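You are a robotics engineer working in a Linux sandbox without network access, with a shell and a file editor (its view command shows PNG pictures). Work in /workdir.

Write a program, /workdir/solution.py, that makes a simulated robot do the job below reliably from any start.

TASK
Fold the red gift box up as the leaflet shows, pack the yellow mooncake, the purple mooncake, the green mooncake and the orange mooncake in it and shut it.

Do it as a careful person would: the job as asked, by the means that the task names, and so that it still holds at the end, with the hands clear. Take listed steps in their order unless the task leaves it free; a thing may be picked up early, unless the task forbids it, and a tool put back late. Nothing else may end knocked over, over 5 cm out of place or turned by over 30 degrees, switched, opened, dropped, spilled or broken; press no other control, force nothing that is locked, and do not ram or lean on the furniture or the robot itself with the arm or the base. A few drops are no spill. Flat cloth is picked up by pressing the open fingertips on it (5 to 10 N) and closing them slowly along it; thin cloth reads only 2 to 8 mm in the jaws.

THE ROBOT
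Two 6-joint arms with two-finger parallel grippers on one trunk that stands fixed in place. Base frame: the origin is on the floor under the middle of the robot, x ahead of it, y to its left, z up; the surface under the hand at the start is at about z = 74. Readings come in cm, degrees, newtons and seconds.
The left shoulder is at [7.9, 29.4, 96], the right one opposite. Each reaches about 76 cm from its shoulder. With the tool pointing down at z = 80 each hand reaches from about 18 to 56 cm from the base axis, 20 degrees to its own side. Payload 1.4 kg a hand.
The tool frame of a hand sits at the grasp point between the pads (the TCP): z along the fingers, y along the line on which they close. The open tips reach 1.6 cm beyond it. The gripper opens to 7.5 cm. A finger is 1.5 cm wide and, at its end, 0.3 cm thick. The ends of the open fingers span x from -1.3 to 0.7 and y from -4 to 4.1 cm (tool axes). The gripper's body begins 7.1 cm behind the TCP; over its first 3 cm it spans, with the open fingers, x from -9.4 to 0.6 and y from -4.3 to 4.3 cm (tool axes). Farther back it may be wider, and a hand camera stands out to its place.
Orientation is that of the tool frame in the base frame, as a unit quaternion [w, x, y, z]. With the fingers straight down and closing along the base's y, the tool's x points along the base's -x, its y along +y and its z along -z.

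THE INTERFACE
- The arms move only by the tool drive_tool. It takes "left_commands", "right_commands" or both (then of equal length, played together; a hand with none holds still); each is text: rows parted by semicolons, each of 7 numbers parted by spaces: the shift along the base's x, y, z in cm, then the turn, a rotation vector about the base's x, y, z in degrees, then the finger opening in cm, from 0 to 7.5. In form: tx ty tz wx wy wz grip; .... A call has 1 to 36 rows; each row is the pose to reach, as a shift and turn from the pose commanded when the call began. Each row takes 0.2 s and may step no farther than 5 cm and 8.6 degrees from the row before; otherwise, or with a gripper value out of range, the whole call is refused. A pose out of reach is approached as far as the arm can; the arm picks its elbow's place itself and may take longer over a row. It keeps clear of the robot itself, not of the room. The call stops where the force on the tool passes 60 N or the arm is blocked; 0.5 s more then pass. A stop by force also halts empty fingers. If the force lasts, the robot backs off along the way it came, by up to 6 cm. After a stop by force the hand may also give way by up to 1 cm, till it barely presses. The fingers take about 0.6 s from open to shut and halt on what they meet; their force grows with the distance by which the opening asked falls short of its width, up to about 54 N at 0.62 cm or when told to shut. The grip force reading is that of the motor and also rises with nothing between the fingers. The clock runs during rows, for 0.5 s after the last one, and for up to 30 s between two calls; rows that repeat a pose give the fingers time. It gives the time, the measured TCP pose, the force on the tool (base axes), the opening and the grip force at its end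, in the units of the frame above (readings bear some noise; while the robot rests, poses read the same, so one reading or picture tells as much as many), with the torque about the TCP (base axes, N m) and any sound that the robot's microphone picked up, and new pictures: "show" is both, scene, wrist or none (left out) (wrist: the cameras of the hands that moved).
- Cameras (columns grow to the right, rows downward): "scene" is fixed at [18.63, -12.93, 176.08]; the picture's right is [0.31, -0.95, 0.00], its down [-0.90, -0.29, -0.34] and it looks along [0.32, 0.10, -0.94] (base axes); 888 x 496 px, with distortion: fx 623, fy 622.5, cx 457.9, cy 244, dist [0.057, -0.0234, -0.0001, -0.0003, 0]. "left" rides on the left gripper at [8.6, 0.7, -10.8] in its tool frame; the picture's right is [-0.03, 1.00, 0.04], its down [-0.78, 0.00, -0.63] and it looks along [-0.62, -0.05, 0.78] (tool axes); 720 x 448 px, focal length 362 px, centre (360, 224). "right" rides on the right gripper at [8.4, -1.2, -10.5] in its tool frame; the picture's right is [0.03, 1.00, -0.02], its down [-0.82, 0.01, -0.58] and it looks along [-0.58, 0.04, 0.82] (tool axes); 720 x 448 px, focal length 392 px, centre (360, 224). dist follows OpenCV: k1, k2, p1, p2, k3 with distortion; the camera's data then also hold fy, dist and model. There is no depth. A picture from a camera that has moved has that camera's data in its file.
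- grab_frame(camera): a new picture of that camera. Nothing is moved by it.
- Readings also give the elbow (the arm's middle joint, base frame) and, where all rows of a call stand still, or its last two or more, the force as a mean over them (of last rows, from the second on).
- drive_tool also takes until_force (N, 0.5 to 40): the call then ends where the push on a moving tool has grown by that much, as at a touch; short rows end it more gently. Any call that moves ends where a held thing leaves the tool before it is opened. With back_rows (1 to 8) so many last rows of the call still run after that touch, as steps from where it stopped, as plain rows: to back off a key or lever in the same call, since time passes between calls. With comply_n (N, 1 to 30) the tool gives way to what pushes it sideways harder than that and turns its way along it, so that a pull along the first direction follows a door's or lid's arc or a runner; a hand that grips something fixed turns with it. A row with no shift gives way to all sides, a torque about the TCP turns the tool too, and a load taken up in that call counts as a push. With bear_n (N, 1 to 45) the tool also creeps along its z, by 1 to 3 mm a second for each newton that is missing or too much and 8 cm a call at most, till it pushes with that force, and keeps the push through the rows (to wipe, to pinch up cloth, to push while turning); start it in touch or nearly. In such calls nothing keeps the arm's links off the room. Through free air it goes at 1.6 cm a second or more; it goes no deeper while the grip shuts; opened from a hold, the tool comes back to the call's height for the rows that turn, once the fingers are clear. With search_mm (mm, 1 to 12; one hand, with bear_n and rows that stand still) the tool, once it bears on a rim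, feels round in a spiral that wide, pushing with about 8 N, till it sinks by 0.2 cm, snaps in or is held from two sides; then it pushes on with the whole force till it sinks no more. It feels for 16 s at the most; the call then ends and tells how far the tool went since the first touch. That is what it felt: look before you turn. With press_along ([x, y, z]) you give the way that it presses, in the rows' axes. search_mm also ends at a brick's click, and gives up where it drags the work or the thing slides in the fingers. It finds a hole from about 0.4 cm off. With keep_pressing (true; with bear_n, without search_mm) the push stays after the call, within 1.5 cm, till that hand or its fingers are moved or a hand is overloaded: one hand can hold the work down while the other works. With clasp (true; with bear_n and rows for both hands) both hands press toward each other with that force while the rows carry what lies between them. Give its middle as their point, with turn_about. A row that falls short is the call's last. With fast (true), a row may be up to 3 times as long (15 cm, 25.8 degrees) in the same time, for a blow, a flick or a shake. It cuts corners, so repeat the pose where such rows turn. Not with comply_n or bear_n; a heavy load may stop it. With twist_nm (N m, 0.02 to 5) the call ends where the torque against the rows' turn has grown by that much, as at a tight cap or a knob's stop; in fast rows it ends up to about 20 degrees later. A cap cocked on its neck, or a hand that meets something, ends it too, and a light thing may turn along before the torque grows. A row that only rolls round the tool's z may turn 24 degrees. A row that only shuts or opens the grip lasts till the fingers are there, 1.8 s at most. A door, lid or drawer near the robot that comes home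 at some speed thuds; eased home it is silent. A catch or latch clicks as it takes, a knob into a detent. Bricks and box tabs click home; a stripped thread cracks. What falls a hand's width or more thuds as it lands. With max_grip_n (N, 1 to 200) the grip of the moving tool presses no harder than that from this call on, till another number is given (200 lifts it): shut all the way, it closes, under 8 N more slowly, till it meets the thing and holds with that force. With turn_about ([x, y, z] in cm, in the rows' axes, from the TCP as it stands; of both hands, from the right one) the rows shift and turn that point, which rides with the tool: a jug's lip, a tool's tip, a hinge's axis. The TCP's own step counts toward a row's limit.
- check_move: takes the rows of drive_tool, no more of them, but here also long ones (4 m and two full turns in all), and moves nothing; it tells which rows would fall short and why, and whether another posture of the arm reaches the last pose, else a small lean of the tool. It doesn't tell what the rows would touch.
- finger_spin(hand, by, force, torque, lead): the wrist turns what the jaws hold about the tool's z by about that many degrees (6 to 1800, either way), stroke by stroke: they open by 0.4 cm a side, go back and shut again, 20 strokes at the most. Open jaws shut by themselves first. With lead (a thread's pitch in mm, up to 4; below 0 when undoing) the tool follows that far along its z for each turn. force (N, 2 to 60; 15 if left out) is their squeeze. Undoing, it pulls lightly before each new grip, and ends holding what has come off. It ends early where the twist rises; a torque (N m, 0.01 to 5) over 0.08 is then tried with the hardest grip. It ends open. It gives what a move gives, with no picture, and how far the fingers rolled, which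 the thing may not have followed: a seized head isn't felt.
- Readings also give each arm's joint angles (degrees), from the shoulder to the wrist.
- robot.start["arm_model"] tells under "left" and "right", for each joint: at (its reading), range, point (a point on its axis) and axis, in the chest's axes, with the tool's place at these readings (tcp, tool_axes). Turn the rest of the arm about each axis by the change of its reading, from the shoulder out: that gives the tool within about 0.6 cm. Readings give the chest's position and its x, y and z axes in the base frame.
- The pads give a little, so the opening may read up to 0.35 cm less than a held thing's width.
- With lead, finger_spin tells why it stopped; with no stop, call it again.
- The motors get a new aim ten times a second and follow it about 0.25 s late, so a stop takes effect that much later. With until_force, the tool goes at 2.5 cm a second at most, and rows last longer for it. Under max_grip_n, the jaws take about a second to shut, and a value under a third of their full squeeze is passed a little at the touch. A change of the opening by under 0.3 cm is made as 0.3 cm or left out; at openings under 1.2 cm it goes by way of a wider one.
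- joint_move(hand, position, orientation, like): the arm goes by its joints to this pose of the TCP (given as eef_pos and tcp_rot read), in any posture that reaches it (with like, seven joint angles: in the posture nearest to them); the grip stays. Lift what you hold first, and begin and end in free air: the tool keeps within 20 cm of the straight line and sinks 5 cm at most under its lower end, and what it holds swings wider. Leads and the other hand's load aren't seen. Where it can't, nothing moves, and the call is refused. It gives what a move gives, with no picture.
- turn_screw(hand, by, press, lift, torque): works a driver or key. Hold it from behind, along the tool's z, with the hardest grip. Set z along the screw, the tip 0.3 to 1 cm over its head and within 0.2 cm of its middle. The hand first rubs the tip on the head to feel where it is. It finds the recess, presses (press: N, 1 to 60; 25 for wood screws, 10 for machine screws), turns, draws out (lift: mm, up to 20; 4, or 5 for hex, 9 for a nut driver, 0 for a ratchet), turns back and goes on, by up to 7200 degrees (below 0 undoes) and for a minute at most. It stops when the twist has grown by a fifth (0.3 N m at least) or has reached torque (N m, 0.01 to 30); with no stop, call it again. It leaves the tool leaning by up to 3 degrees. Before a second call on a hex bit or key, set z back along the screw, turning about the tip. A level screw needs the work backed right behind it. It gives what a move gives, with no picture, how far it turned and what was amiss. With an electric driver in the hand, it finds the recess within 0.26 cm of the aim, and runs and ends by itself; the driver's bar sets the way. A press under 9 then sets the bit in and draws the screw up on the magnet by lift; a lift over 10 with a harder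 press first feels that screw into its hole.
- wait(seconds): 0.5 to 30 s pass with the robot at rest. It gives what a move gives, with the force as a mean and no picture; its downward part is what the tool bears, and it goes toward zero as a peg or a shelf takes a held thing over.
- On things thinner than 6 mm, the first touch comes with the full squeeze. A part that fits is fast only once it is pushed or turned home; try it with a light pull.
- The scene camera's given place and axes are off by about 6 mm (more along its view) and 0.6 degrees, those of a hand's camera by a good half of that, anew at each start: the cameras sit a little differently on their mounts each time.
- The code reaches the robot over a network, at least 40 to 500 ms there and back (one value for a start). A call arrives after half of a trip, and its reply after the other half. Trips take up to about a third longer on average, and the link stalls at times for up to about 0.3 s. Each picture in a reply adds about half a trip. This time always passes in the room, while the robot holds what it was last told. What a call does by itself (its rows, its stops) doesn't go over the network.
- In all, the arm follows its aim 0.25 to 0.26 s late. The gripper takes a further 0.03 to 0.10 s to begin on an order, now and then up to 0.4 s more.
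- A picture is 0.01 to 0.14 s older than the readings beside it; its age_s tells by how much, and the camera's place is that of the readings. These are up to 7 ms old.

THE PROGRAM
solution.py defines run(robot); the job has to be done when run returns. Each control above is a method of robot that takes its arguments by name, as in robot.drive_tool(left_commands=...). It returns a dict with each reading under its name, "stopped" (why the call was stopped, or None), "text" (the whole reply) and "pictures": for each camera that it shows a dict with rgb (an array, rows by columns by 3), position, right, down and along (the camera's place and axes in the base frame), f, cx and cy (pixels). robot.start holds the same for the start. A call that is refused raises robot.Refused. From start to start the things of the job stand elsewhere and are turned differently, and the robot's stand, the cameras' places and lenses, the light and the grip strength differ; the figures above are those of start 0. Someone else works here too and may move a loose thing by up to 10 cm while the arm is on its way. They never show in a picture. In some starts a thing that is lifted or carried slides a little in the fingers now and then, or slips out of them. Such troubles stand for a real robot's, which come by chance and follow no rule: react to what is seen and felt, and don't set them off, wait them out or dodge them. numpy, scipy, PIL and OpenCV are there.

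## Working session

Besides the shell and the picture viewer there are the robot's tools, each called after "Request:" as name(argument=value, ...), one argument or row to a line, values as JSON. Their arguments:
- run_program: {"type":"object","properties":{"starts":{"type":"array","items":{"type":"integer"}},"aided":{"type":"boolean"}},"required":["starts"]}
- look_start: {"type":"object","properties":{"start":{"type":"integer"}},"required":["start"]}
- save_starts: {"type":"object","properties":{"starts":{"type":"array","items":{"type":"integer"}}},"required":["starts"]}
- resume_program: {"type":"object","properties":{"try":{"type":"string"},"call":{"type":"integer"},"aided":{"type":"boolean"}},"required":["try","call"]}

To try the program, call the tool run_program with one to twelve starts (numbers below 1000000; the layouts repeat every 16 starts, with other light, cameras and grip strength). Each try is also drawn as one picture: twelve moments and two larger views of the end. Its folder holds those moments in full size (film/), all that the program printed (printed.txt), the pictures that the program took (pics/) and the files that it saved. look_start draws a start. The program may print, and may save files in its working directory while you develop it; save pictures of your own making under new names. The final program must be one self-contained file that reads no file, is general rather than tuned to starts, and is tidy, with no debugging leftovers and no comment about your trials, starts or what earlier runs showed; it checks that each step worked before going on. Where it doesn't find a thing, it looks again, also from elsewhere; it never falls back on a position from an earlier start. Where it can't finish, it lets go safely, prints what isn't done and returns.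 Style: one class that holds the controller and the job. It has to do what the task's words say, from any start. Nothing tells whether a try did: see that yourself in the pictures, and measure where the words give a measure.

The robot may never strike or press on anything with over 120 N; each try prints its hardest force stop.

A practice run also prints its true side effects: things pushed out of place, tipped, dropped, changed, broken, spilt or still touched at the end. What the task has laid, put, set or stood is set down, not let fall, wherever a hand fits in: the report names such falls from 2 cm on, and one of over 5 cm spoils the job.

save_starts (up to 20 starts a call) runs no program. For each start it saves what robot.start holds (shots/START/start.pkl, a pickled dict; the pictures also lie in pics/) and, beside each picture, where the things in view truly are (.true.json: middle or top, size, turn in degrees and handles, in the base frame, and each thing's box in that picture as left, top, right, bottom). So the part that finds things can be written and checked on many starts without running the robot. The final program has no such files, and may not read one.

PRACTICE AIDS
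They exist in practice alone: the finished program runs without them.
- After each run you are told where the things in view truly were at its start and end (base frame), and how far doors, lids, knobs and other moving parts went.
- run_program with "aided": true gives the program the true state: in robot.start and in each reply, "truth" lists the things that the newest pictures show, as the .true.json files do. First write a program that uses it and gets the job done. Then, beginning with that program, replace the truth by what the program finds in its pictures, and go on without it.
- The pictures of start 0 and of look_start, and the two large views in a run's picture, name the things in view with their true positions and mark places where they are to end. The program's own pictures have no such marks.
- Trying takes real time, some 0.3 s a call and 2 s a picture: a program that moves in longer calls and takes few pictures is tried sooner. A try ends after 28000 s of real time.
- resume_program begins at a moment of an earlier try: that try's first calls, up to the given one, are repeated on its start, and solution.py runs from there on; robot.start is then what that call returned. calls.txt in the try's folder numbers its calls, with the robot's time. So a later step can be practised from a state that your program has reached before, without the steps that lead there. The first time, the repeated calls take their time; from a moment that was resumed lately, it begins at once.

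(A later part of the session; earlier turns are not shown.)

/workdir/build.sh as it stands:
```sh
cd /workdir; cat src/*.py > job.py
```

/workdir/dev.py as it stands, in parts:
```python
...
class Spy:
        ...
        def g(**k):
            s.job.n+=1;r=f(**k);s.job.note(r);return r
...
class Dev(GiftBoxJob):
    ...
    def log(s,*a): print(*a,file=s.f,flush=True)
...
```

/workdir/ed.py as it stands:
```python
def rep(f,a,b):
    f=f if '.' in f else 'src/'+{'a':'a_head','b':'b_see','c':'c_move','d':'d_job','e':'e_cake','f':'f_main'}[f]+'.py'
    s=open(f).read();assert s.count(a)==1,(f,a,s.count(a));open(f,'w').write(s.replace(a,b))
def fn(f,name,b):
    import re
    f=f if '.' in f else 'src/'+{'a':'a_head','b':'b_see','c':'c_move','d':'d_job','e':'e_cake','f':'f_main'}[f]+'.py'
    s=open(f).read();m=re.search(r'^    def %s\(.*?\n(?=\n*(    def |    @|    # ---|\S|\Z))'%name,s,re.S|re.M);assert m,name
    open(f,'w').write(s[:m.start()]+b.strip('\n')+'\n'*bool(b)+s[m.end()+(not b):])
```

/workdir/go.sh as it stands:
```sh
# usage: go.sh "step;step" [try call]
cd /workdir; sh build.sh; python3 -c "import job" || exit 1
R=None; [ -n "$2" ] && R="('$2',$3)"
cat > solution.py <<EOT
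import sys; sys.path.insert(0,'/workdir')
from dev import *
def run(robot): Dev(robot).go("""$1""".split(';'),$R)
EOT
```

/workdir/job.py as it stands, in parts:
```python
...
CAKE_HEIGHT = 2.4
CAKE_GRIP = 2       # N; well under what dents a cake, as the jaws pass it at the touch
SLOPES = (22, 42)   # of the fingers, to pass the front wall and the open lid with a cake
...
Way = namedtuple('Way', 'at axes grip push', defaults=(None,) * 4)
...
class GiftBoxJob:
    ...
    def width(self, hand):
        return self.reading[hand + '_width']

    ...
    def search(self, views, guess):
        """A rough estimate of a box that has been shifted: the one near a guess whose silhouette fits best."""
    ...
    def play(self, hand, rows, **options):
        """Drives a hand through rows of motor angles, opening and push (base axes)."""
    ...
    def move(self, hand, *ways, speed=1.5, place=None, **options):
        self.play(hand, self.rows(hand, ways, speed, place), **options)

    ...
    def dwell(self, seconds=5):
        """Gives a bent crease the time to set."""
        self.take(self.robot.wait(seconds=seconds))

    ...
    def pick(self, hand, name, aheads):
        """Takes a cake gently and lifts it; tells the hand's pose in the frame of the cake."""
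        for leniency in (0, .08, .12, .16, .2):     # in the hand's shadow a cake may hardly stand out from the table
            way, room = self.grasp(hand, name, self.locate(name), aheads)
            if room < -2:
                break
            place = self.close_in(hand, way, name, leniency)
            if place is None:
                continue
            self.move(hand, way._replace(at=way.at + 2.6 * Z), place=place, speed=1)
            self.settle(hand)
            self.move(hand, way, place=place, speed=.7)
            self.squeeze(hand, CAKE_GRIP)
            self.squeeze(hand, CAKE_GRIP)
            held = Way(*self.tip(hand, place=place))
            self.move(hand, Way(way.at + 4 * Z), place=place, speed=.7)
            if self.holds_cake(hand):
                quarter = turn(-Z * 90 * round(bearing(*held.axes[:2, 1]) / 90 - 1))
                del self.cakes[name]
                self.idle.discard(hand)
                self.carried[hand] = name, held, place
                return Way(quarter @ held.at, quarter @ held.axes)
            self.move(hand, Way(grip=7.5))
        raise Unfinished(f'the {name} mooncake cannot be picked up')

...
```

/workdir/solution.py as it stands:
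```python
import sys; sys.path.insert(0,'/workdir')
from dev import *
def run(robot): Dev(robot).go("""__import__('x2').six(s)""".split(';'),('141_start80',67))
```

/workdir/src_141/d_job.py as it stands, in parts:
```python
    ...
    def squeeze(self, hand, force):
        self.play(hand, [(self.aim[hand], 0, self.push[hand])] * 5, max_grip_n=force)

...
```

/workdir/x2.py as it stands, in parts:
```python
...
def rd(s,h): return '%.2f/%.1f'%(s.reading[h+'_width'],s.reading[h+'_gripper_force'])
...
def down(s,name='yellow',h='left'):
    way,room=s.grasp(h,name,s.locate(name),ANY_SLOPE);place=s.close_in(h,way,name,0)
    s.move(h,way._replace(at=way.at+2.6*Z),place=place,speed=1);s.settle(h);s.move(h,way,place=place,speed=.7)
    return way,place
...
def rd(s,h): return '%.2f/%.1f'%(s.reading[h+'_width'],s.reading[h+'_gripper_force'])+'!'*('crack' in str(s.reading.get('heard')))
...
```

```bash
cd /workdir; cat >> x2.py <<'EOF'
def nip(s,h,start,least=1.3):
    asked,step,last,o=start,.015,0,[]
    while asked>4.7:
        s.play(h,[(s.aim[h],g,s.push[h]) for g in (asked+.4,asked+.4,asked,asked)])
        if s.width(h)<last-.05: step=.093
        last=s.width(h)
        if step>.05:o.append('%.3f:%s'%(asked,rd(s,h)))
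        if s.reading[h+'_gripper_force']>least: break
        asked-=step
    return o
def seven(s,n=7):
  for (name,h),least in zip((('green','left'),('orange','right'),('yellow','left')),(1.3,1.3,3.2)):
    way,place=down(s,name,h);s.play(h,[(s.aim[h],6.2,s.push[h])]*2,max_grip_n=200)
    for i in range(n):
        o=nip(s,h,5.58)[-2:];s.dwell(2);o.append(rd(s,h))
        s.move(h,Way(way.at+1.5*Z),place=place,speed=.7);o.append(rd(s,h))
        s.move(h,Way(way.at-.25*Z),Way(),place=place,speed=.3);o.append(rd(s,h))
        s.move(h,Way(grip=7.5),Way(way.at),place=place)
        s.log('GRIP',name,*o)
    s.move(h,Way(way.at+5*Z),place=place)
EOF
sh go.sh "__import__('x2').seven(s)" 141_start80 67
```

```text
(no output)
```

Request:
resume_program(
  try="141_start80",
  call=67,
  aided=true,
)

```text
start 80: the program ran to its end; ended at 713 s after 312 calls; force stops 0; side effects: moon red bean broken; moon five nut broken; picture: runs/149_start80/film.png
truly, at the start (base frame, cm): red gift box middle [41.1, 4.8, 74.2], turned -88.0 degrees; yellow mooncake middle [48.2, 31.4, 75.2], turned -49.0 degrees; red gift box inside top [41.5, 4.8, 74.3], turned -88.0 degrees; purple mooncake middle [59.1, -26.0, 75.2], turned -62.0 degrees; green mooncake middle [50.7, 41.9, 75.2], turned 158.0 degrees; orange mooncake middle [30.7, -20.9, 75.2], turned 83.0 degrees; red gift box right front ear middle [32.0, -7.8, 74.2], turned to -0.0 degrees (shut 90.0, open 0.0); red gift box right outer wall middle [41.5, -8.2, 74.2], turned to 0.0 degrees (shut 90.0, open 0.0); red gift box right wall top middle [41.6, -11.7, 74.2], turned to 0.0 degrees (shut 90.0, open 0.0); red gift box right inner wall middle [41.7, -15.1, 74.2], turned to 0.0 degrees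 (shut 90.0, open 0.0); red gift box front wall middle [31.6, 4.5, 74.2], turned to 0.0 degrees (shut 90.0, open 0.0); red gift box left front ear middle [31.3, 16.9, 74.2], turned to -0.0 degrees (shut 90.0, open 0.0); red gift box left wall top middle [40.6, 21.3, 74.2], turned to 0.0 degrees (shut 90.0, open 0.0); red gift box left inner wall middle [40.5, 24.7, 74.2], turned to 0.0 degrees (shut 90.0, open 0.0); red gift box left outer wall middle [40.7, 17.8, 74.2], turned to 0.0 degrees (shut 90.0, open 0.0); red gift box right back ear middle [50.9, -7.3, 74.2], turned to 0.0 degrees (shut 90.0, open 0.0)
truly, at the end (base frame, cm): red gift box middle [41.1, 4.8, 74.2], turned -88.0 degrees; yellow mooncake middle [48.7, 32.2, 75.2], turned -50.0 degrees; red gift box inside top [41.5, 4.8, 74.3], turned -88.0 degrees; purple mooncake middle [47.9, -34.4, 75.2], turned -96.0 degrees; green mooncake middle [50.8, 42.8, 75.2], turned 158.0 degrees; orange mooncake middle [31.0, -19.5, 75.2], turned 83.0 degrees; red gift box left inner wall middle [40.5, 24.7, 74.2], turned to 0.0 degrees (shut 90.0, open 0.0); red gift box left wall top middle [40.6, 21.3, 74.2], turned to 0.0 degrees (shut 90.0, open 0.0); red gift box right inner wall middle [41.7, -15.1, 74.2], turned to 0.0 degrees (shut 90.0, open 0.0); red gift box right front ear middle [32.0, -7.8, 74.2], turned to -0.0 degrees (shut 90.0, open 0.0); red gift box left back ear middle [50.1, 17.4, 74.2], turned to 0.0 degrees (shut 90.0, open 0.0); red gift box right wall top middle [41.6, -11.7, 74.2], turned to 0.0 degrees (shut 90.0, open 0.0); red gift box left outer wall middle [40.7, 17.8, 74.2], turned to 0.0 degrees (shut 90.0, open 0.0); red gift box right outer wall middle [41.5, -8.2, 74.2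], turned to 0.0 degrees (shut 90.0, open 0.0); red gift box left lid wing middle [59.8, 16.4, 74.2], turned to 0.0 degrees (shut 90.0, open 0.0); red gift box left front ear middle [31.3, 16.9, 74.2], turned to -0.0 degrees (shut 90.0, open 0.0)
truly, parts that move: red gift box right front ear turns from 90 (shut) to 0 (open) degrees: -0 at the start, -0 to -0 on the way, -0 at the end; red gift box right outer wall turns from 90 (shut) to 0 (open) degrees: 0 at the start, 0 to 0 on the way, 0 at the end; red gift box right wall top turns from 90 (shut) to 0 (open) degrees: 0 at the start, 0 to 0 on the way, 0 at the end; red gift box right inner wall turns from 90 (shut) to 0 (open) degrees: 0 at the start, 0 to 0 on the way, 0 at the end; red gift box front wall turns from 90 (shut) to 0 (open) degrees: 0 at the start, 0 to 0 on the way, 0 at the end; red gift box left front ear turns from 90 (shut) to 0 (open) degrees: -0 at the start, -0 to -0 on the way, -0 at the end; red gift box left wall top turns from 90 (shut) to 0 (open) degrees: 0 at the start, 0 to 0 on the way, 0 at the end; red gift box left inner wall turns from 90 (shut) to 0 (open) degrees: 0 at the start, 0 to 0 on the way, 0 at the end
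```

```bash
cd /workdir; r=$(ls runs | tail -1); grep GRIP runs/$r/log.txt | cut -c1-200
```

```text
GRIP green 5.271:5.30/0.4 5.178:5.08/5.7 5.08/6.0 5.08/5.7 5.08/6.2
GRIP green 5.226:5.27/0.2 5.133:5.02/5.6 5.02/5.2 5.02/6.0 5.02/6.7
GRIP green 5.163:5.21/0.0 5.070:4.96/6.9 4.96/6.7 4.96/6.4 4.96/6.7
GRIP green 5.040:5.08/0.5 4.947:4.90/6.9 4.90/6.3 4.90/6.5 4.90/6.6
GRIP green 4.977:5.02/0.7 4.884:4.80/7.4 4.80/7.5 4.80/7.5 4.80/6.6
GRIP green 4.806:4.80/0.1 4.713:4.71/0.0 4.71/0.1 4.71/0.1 4.71/0.0
GRIP green 4.884:4.90/0.0 4.791:4.80/0.1 4.80/0.0 4.80/0.0 4.80/0.2
GRIP orange 5.334:5.30/0.8 5.241:5.24/2.7 5.24/2.1 5.24/1.9 5.24/3.1
GRIP orange 5.271:5.33/0.5 5.178:5.12/7.3 5.12/6.9 5.12/7.7 5.12/6.7
GRIP orange 5.271:5.30/0.0 5.178:5.12/7.3 5.12/7.3 5.12/7.5 5.12/6.9
GRIP orange 5.271:5.30/0.0 5.178:5.08/7.3 5.08/7.1 5.08/7.2 5.08/6.9
GRIP orange 5.256:5.30/0.0 5.163:5.05/7.2 5.05/7.1 5.05/6.9 5.05/7.3
GRIP orange 5.226:5.27/0.1 5.133:5.05/7.6 5.05/7.1 5.05/7.1 5.05/7.4
GRIP orange 5.271:5.30/0.1 5.178:5.08/6.1 5.08/6.1 5.08/6.3 5.05/6.7
GRIP yellow 5.349:5.30/0.4 5.256:5.24/1.8 5.24/2.0 5.24/2.2 5.24/2.2
GRIP yellow 5.304:5.27/1.2 5.211:5.21/2.5 5.21/2.7 5.21/2.7 5.21/2.8
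GRIP yellow 5.349:5.30/0.8 5.256:5.24/1.7 5.24/1.7 5.24/1.8 5.24/2.3
GRIP yellow 5.349:5.30/0.8 5.256:5.24/2.5 5.24/1.6 5.24/2.0 5.24/2.1
GRIP yellow 5.349:5.30/1.0 5.256:5.24/1.8 5.24/2.0 5.24/2.4 5.24/1.4
GRIP yellow 5.349:5.30/0.7 5.256:5.24/1.9 5.24/1.4 5.24/1.8 5.24/2.3
GRIP yellow 5.304:5.33/0.0 5.211:5.12/6.4 5.12/6.3 5.12/6.4 5.12/6.9
```

```bash
cd /workdir; grep -n "max_grip_n" runs/141_start83/calls.txt | head -3 | cut -c1-420; ls runs/141_start83 | grep -v "pkl$" | head -20; sed -n 1,60p dev.py | cut -c1-220
```

```text
calls.txt
film
film.png
job_used.py
joints.txt
log.txt
pics
printed.txt
solution.py
from job import *
import pickle,time,os,sys,traceback,shutil
np.set_printoptions(suppress=True,linewidth=220,precision=1)
def fm(v): return ','.join('%.1f'%x for x in v)
def ab(n): return ''.join(x[0] for x in n.split()) if n!='lid' else 'lid'
class Spy:
    def __init__(s,robot,job): s.robot=robot;s.job=job;s.start=robot.start;s.Refused=robot.Refused
    def __getattr__(s,n):
        f=getattr(s.robot,n)
        def g(**k):
            s.job.n+=1;r=f(**k);s.job.note(r);return r
        return g
class Dev(GiftBoxJob):
    def __init__(s,robot):
        s.n=0;s.T={};s.fresh={};s.f=open('log.txt','w');s.nobs=0
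        super().__init__(Spy(robot,s));s.note(robot.start);shutil.copy('/workdir/job.py','job_used.py')
    def log(s,*a): print(*a,file=s.f,flush=True)
    def note(s,r):
        for e in r.get('truth') or []:
            n=e['name'].replace('red gift box ','');s.T[n]=e;s.fresh[n]=s.n
        ex={k:v for k,v in r.items() if not k.startswith(('left_','right_','chest','stopped in','head')) and 'allow a turn' not in k and k not in('text','t','truth','pictures','arm_model') and v}
        if ex: s.log('   !!',ex)
        elif re.search('click|thud|crack|sound|heard',r.get('text','')): s.log('   !! snd',re.findall('.{0,30}(?:click|thud|crack).{0,30}',r['text']))
    def tru(s,since,changed=False):
        o=[];last=s.__dict__.setdefault('last',{})
        for n,e in s.T.items():
            if s.fresh[n]<since: continue
            if 'now' in e: v='%s=%.0f'%(ab(n),e['now']);key=np.array([e['now']/2.])
            elif n=='red gift box': v='box(%.1f %.1f %.1f %d t%d)'%(*e['centre'],e['yaw']+90,e['tilt']);key=np.r_[np.array(e['centre'])*4,e['yaw']/1.5,e['tilt']/1.5]
            elif 'cake' in n and 'red gift box' in s.T and np.linalg.norm(np.subtract(e['centre'],s.T['red gift box']['centre']))<8 and n.split()[0] not in [c[0] for c in s.carried.values()]:
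                b=s.T['red gift box'];p=np.subtract(e['centre'],b['centre'])@turn(Z*(b['yaw']+90));v='%s[%.1f %.1f %.1f]'%(n[:3],*p);key=np.r_[p*1.5,0,0]
            elif 'cake' in n: v='%s(%.1f %.1f %.1f %d t%d)'%(n[:3],*e['centre'],e['yaw'],e['tilt']);key=np.r_[np.array(e['centre'])*4,e['yaw']/2,e['tilt']/2]
            else: continue
            if n not in last or np.abs(key-last[n]).max()>=1:
                if n in last or 'now' not in e or abs(e['now'])>2: o.append(v)
                last[n]=key
        return ' '.join(o)
    def play(s,hand,rws,**k):
        rows={hand:rws}
        who=[f.name for f in traceback.extract_stack() if f.name not in('play','move','<lambda>')][-1];info=[]
        for h,R in rows.items():
            ob=s.obstacles(h);c=np.min([s.clearance(h,m,g,ob,0 if who=='travel' else 9) for m,g,_ in R[::2]+R[-1:]],0);M=np.array([m for m,_,_ in R])
            lim=''.join(str(i+1) for i in np.flatnonzero(((M<=LOWEST+.01)|(M>=HIGHEST-.01)).any(0)))
            info.append(' '.join('%s:%.1f'%(n,v) for n,v in zip(('arm','card','table','trunk','leaf'),c) if v<(.5 if n!='card' or who=='travel' else -9))+(' LIM'+lim if lim else ''))
        try: super().play(hand,rws,**k)
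        finally:
            for h,i in zip(rows,info):
                open('joints.txt','a').write(' '.join(map(str,[s.n,who,h,*s.aim[h].round(2),*s.motors(h).round(2),*s.drag[h].round(2),*s.push[h].round(1)]))+'\n')
                p=s.tip(h)[0];e=p-s.tip(h,s.aim[h])[0];t=s.tru(s.n);dull=who in('travel','let_up','hold_down') and not i and not t and np.abs(e).max()<1.3
                s.log('%s%3d %s'%('.' if dull else ' ',s.n,who[:9]),h[0],fm(p),'e',fm(e),'w%.1f'%s.width(h)+(' g%.1f'%s.reading[h+'_gripper_force'] if who=='pick' else ''),'F%.1f'%np.linalg.norm(s.push[h]) if who=='follo
    def view(s,*a):
        v=super().view(*a);t=s.tru(s.n)
        if t: s.log(' %3d view'%s.n,t)
        return v
    def observe(s,*cams,views=(),**kw):
        n0=s.n;views=list(views)+[s.view(c) for c in cams];t=time.process_time()
        pickle.dump(dict(state=s.state.copy(),doubt=s.doubt.copy(),T={k:v for k,v in s.T.items() if s.fresh[k]>=n0},reading={k:v for k,v in s.reading.items() if k!='pictures'},cakes=s.cakes,red_level=s.red_level,
            views=[(v.camera,dict(v.picture,rgb=cv2.imencode('.jpg',v.picture['rgb'],[1,97,cv2.IMWRITE_JPEG_SAMPLING_FACTOR,cv2.IMWRITE_JPEG_SAMPLING_FACTOR_444])[1])) for v in views]),open('obs%03d.pkl'%s.n,'wb'))
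        r=super().observe(views=views,**kw);b=s.T.get('red gift box');sd=np.sqrt(np.diag(s.doubt))
        d=s.state[:4]-(np.r_[b['centre'][:2],b['centre'][2]-.15,b['yaw']+90] if b else 0)
```

```bash
cd /workdir; grep -n "squeeze\|pick" runs/141_start83/log.txt | head -8 | cut -c1-250; sed -n 40,50p runs/141_start83/log.txt | cut -c1-220
```

```text
49:  58 pick r -7.9,32.1,3.7 e -0.1,0.0,-0.1 w7.5 g0.0   
54:  63 pick r -8.0,32.0,1.1 e -0.2,-0.1,-0.1 w7.5 g0.1  arm:0.2 
55:  64 squeeze r -7.9,32.0,1.0 e -0.1,-0.0,-0.1 w5.5  arm:-1.1 
56:  65 squeeze r -7.9,32.0,1.0 e -0.1,-0.0,-0.1 w5.5  arm:-1.1 
57:  66 pick r -7.8,32.0,5.1 e 0.0,0.0,-0.0 w5.5 g6.0  arm:-0.5 pur(35.0 -37.4 80.2 88 t0)
81:  89 pick l 29.4,24.1,3.2 e -0.3,-0.4,-0.6 w7.5 g0.1   
86:  94 pick l 29.4,24.6,0.7 e -0.3,0.0,-0.5 w7.5 g0.1  arm:0.4 
87:  95 squeeze l 29.4,24.7,0.6 e -0.2,0.2,-0.5 w5.5  arm:-1.0 
-- move the green mooncake aside 50 
-- move the purple mooncake aside 50 
. 51 travel r -14.2,29.1,11.1 e -0.1,0.3,0.2 w7.5   
  52 MEAS pur d1.7 0.72 err 1.5,-1.2 y-1 sz0.2 h296
. 53 travel r -8.9,32.3,6.0 e -0.4,-0.0,-0.4 w7.5   
  54 settle r -8.1,32.5,6.3 e 0.4,0.1,-0.1 w7.5   
  55 settle r -8.1,32.6,6.6 e 0.4,0.3,0.2 w7.5   
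  56 settle r -8.4,32.4,6.5 e 0.1,0.0,0.1 w7.5   
  57 MEAS pur d1.9 0.71 err 1.4,-0.7 y-0 sz0.2 h314
  58 pick r -7.9,32.1,3.7 e -0.1,0.0,-0.1 w7.5 g0.0   
  59 settle r -7.7,32.1,3.8 e 0.1,0.1,-0.0 w7.5   
```

```bash
cd /workdir; cat > t53.py <<'EOF'
import re,glob,numpy as np
for r in sorted(glob.glob('runs/13[5-9]_*')+glob.glob('runs/141_*')):
    try: L=open(r+'/log.txt').read().split('\n')
    except: continue
    w=[];free=[]
    for a,b in zip(L,L[1:]):
        if ' pick ' in a and 'squeeze' in b: w.append(re.search(r' w([\d.]+)',b)[1])
        m=re.search(r' pick .* w7.5 g([\d.]+)',a)
        if m: free.append(float(m[1]))
    if w: print(r[5:],' '.join(w),'| free',max(free,default=-1))
EOF
python3 t53.py | cut -c1-120; sed -n 60,100p dev.py | cut -c1-260
```

```text
137_start65 6.7 7.2 7.0 6.6 6.6 5.3 5.3 5.3 5.3 5.3 5.3 5.3 | free 0.2
137_start66 5.6 5.6 5.6 5.6 5.6 5.6 5.7 5.6 5.6 5.6 5.6 5.6 | free 0.3
137_start67 5.5 5.5 5.5 5.5 5.5 5.5 5.5 | free 0.1
137_start70 5.3 5.3 5.3 5.3 5.3 5.3 5.3 5.3 | free 0.1
137_start71 7.2 5.8 5.8 5.8 5.8 5.8 5.8 5.8 | free 0.2
137_start78 5.7 5.5 5.7 5.7 | free 0.2
141_start24 5.1 5.2 5.1 | free 0.1
141_start8 5.2 5.2 5.2 | free 0.1
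141_start80 5.1 3.9 5.9 3.9 3.9 3.9 3.9 3.9 3.9 3.9 3.9 3.9 3.9 3.9 3.9 3.8 3.9 3.9 3.9 3.9 | free 0.2
141_start83 5.5 5.5 5.5 5.5 5.5 5.5 5.5 | free 0.1
141_start84 5.2 5.2 5.3 5.2 5.2 5.2 5.2 5.2 | free 0.1
141_start85 5.8 5.8 5.7 5.8 5.7 5.7 5.7 | free 0.2
141_start89 1.8 5.5 5.5 5.4 5.5 5.4 5.5 5.5 | free 0.2
141_start90 5.2 5.2 5.2 5.2 5.2 5.2 5.2 5.2 | free 0.2
141_start91 5.3 5.3 5.3 5.3 5.5 5.3 6.9 5.3 | free 0.2
141_start92 5.2 5.2 5.2 5.2 5.3 5.2 5.2 5.2 | free 0.2
141_start93 5.2 5.3 5.3 5.2 5.0 4.0 4.0 4.0 4.0 4.0 4.0 4.0 4.0 4.0 4.0 4.0 4.0 4.0 4.0 3.7 3.7 3.7 3.7 3.7 4.5 | free 0
141_start95 5.8 5.7 5.8 5.7 5.8 5.8 5.8 | free 0.1
        d=s.state[:4]-(np.r_[b['centre'][:2],b['centre'][2]-.15,b['yaw']+90] if b else 0)
        s.log(' %3d OBS %s %.2f'%(s.n,''.join(v.camera[0] for v in views),r),fm(d),*['%s=%.0f%s%s'%(ab(n),s.angle(n),'?' if sd[i]>4 else '','(%.0f)'%s.T[n]['now'] if s.fresh.get(n,-1)>=n0 and abs(s.T[n]['now']-s.angle(n))>3 else '') for n,i in CREASE.items() i
        s.mark()
        return r
    def go(s,steps,resume=None):
        if resume:
            d=pickle.load(open('/workdir/runs/%s/at%03d.pkl'%resume,'rb'));d.pop('T');d.pop('fresh');s.__dict__.update(d)
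            s.adrift=set(SIDE)
        for st in steps:
            s.log('==',st,'from call',s.n,'t',s.reading['t'])
            try: exec(st,dict(globals(),s=s))
            except Exception: s.log('EXC',repr(sys.exc_info()[1]),[(f.name,f.lineno) for f in traceback.extract_tb(sys.exc_info()[2])][2:]);break
            s.mark()
        s.last={};s.log('END',s.n,'t%d'%s.reading['t'],s.tru(0))
    def refind(s):
        s.log('NOTE refind',s.n);super().refind()
    def mark(s):
        pickle.dump({k:v for k,v in s.__dict__.items() if k not in('robot','f','reading')},open('at%03d.pkl'%s.n,'wb'))
    def measure(s,view,place,*a):
        r=super().measure(view,place,*a);T=[(np.linalg.norm(place[:2]-e['centre'][:2]),k,e) for k,e in s.T.items() if 'cake' in k]
        if T: d,k,e=min(T,key=lambda t:t[0]);s.log(' %3d MEAS'%s.n,k[:3],'d%.1f'%d,'%.2f err %s y%.0f sz%.1f h%d'%(r.score,fm(r.place[:2]-e['centre'][:2]),wrap(r.place[3]-e['yaw'],90),r.size-e['size'][0],r.hue) if r else 'NONE')
        return r
    def lies_at(s,*a):
        r=super().lies_at(*a)
        if not r: s.log('NOTE not in box',s.n)
        return r
    def until(s,aim,done,action,*a):
        k=[]
        def act():
            s.log('--',aim,s.n,'AGAIN%d'%len(k) if k else '');s.mark();k.append(1)
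            try: return action()
            except Unfinished as e: s.log('NOTE',s.n,str(e)[:90]);raise
        super().until(aim,done,act,*a)
    def wall(s,h,tag):
        o,t,i=[s.T[h+' '+n]['now'] for n in SIDE_WALL]
        s.log('  W',tag,'w%.2f'%s.width(h),o,t,'Y%.3f'%(9.8+6.3*cos(o)+.7*cos(o+t)+6.4*cos(o+t+i)),'z%.3f'%(6.3*sin(o)+.7*sin(o+t)+6.4*sin(o+t+i)-.15*abs(cos(o+t+i))),s.T[h+' back ear']['now'],s.T['red gift box']['tilt'],s.clicks or '')
    def dwell(s,*a):
        super().dwell(*a);f=sys._getframe(1)
        if f.f_code.co_name=='seat_tabs' and s.T: s.wall(f.f_locals['hand'],fm(s.push[f.f_locals['hand']]))
    def snap(s,h,name,target,half=40):
        v=s.view(h);P=s.frame(h)[0]+s.frame(h)[1]@target;px=project(v.picture,s.camera_pose(s.state,v),P)
```

```bash
cd /workdir; grep -n "sizes_seen\|def width" -A1 src/b_see.py | cut -c1-200; cat > e1.py <<'EOF'
from ed import *
rep('e','''            self.squeeze(hand, CAKE_GRIP)
            self.squeeze(hand, CAKE_GRIP)
            held = Way(*self.tip(hand, place=place))
            self.move(hand, Way(way.at + 4 * Z), place=place, speed=.7)
            if self.holds_cake(hand):
''','''            caught = self.nip(hand)
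            if not caught:
                self.move(hand, Way(grip=7.5))
            held = Way(*self.tip(hand, place=place))
            self.move(hand, Way(way.at + 4 * Z), place=place, speed=.7)
            if caught and self.holds_cake(hand):
''')
fn('e','holds_cake','''    def nip(self, hand):
        """Closes on a cake by a hair more each time, till it resists; jaws that are told to shut eat into soft food."""
        self.move(hand, Way(grip=self.cake_size + .6), Way(), max_grip_n=CAKE_GRIP)
        if self.width(hand) > self.cake_size + .75:
            return False
        widest = np.median(self.sizes_felt) + .12 if self.sizes_felt else self.cake_size + .3
        for opening in np.arange(widest, self.cake_size - .5, -.02):
            self.play(hand, [(self.aim[hand], opening + more, self.push[hand]) for more in (.4, .4, 0, 0)], max_grip_n=200)
            if self.reading[hand + '_gripper_force'] > CAKE_GRIP:
                self.sizes_felt.append(opening)
                break
        return self.holds_cake(hand)

    def holds_cake(self, hand):
        """Where the jaws feel nothing, they make sure by shutting gently."""
        if self.reading[hand + '_gripper_force'] < CAKE_GRIP / 2:
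            self.squeeze(hand, CAKE_GRIP)
        return self.width(hand) > self.cake_size / 2
''')
rep('a','CAKE_GRIP = 2       # N; well under what dents a cake, as the jaws pass it at the touch','CAKE_GRIP = 1.5     # N; well under what dents a cake')
EOF
python3 e1.py; grep -n "CAKE_GRIP" src/*.py | cut -c1-150; grep -n "def let_go" -A26 src/d_job.py
```

```text
33:        self.sizes_seen = []
34-        self.cakes = {}
--
57:    def width(self, hand):
58-        return self.reading[hand + '_width']
src/a_head.py:23:CAKE_GRIP = 1.5     # N; well under what dents a cake
src/e_cake.py:172:        self.move(hand, Way(grip=self.cake_size + .6), Way(), max_grip_n=CAKE_GRIP)
src/e_cake.py:178:            if self.reading[hand + '_gripper_force'] > CAKE_GRIP:
src/e_cake.py:185:        if self.reading[hand + '_gripper_force'] < CAKE_GRIP / 2:
src/e_cake.py:186:            self.squeeze(hand, CAKE_GRIP)
98:    def let_go(self, hand, opening=2.6):
99-        """Eases the push, opens the jaws and draws the hand up and back."""
100-        at, axes = self.tip(hand)
101-        self.holding.discard(hand)
102-        self.move(hand, Way(push=0 * Z), Way(grip=max(self.width(hand), opening)), Way(), Way(at - 3 * axes[:, 2] + 5 * Z))
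103-        self.idle.add(hand)
104-
105-    def lever(self, hand, panel, spot, length, axes):
106-        """Bends a flat flap up: one finger pins the card at a spot of the crease, the other's pad lifts the edge."""
107-        span, edge = min(7.5, length + 1.6), np.array([spot[0], spot[1] + length, 0])
108-
109-        def tilted(angle, about, reach, **more):
110-            return Way(about + turn(X * angle) @ Y * reach, turn(X * angle) @ axes, **more)
111-
112-        def levered(angle):
113-            return tilted(angle, edge - span * Y + CARD * Z, span / 2, push=-26 * Z)
114-
115-        self.park(OTHER[hand])
116-        beside = tilted(-4.5, edge + .9 * Y, -span / 2, grip=span)
117-        self.travel(hand, beside._replace(at=beside.at + 4 * Z))
118-        self.move(hand, Way(beside.at + Z), speed=1)
119-        self.settle(hand)
120-        self.contact[hand] = outer = Y @ axes * SIDE[hand] * span / 2
121-        self.move(hand, Way(beside.at - .15 * Z), Way(), Way(push=-3 * Z), Way(beside.at + (0, -1.6, -.15), push=(0, -2.5, -3)), speed=.4)
122-        edge[1] = self.tip(hand)[0][1] + span / 2
123-        self.move(hand, tilted(-4, edge, -span / 2, push=(0, -2, -8)), Way(push=(0, -1.5, -26)))
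124-        steps = list(np.linspace(-2.2, -.2, 5))     # the jaws close bit by bit as the load passes to the inner finger
```

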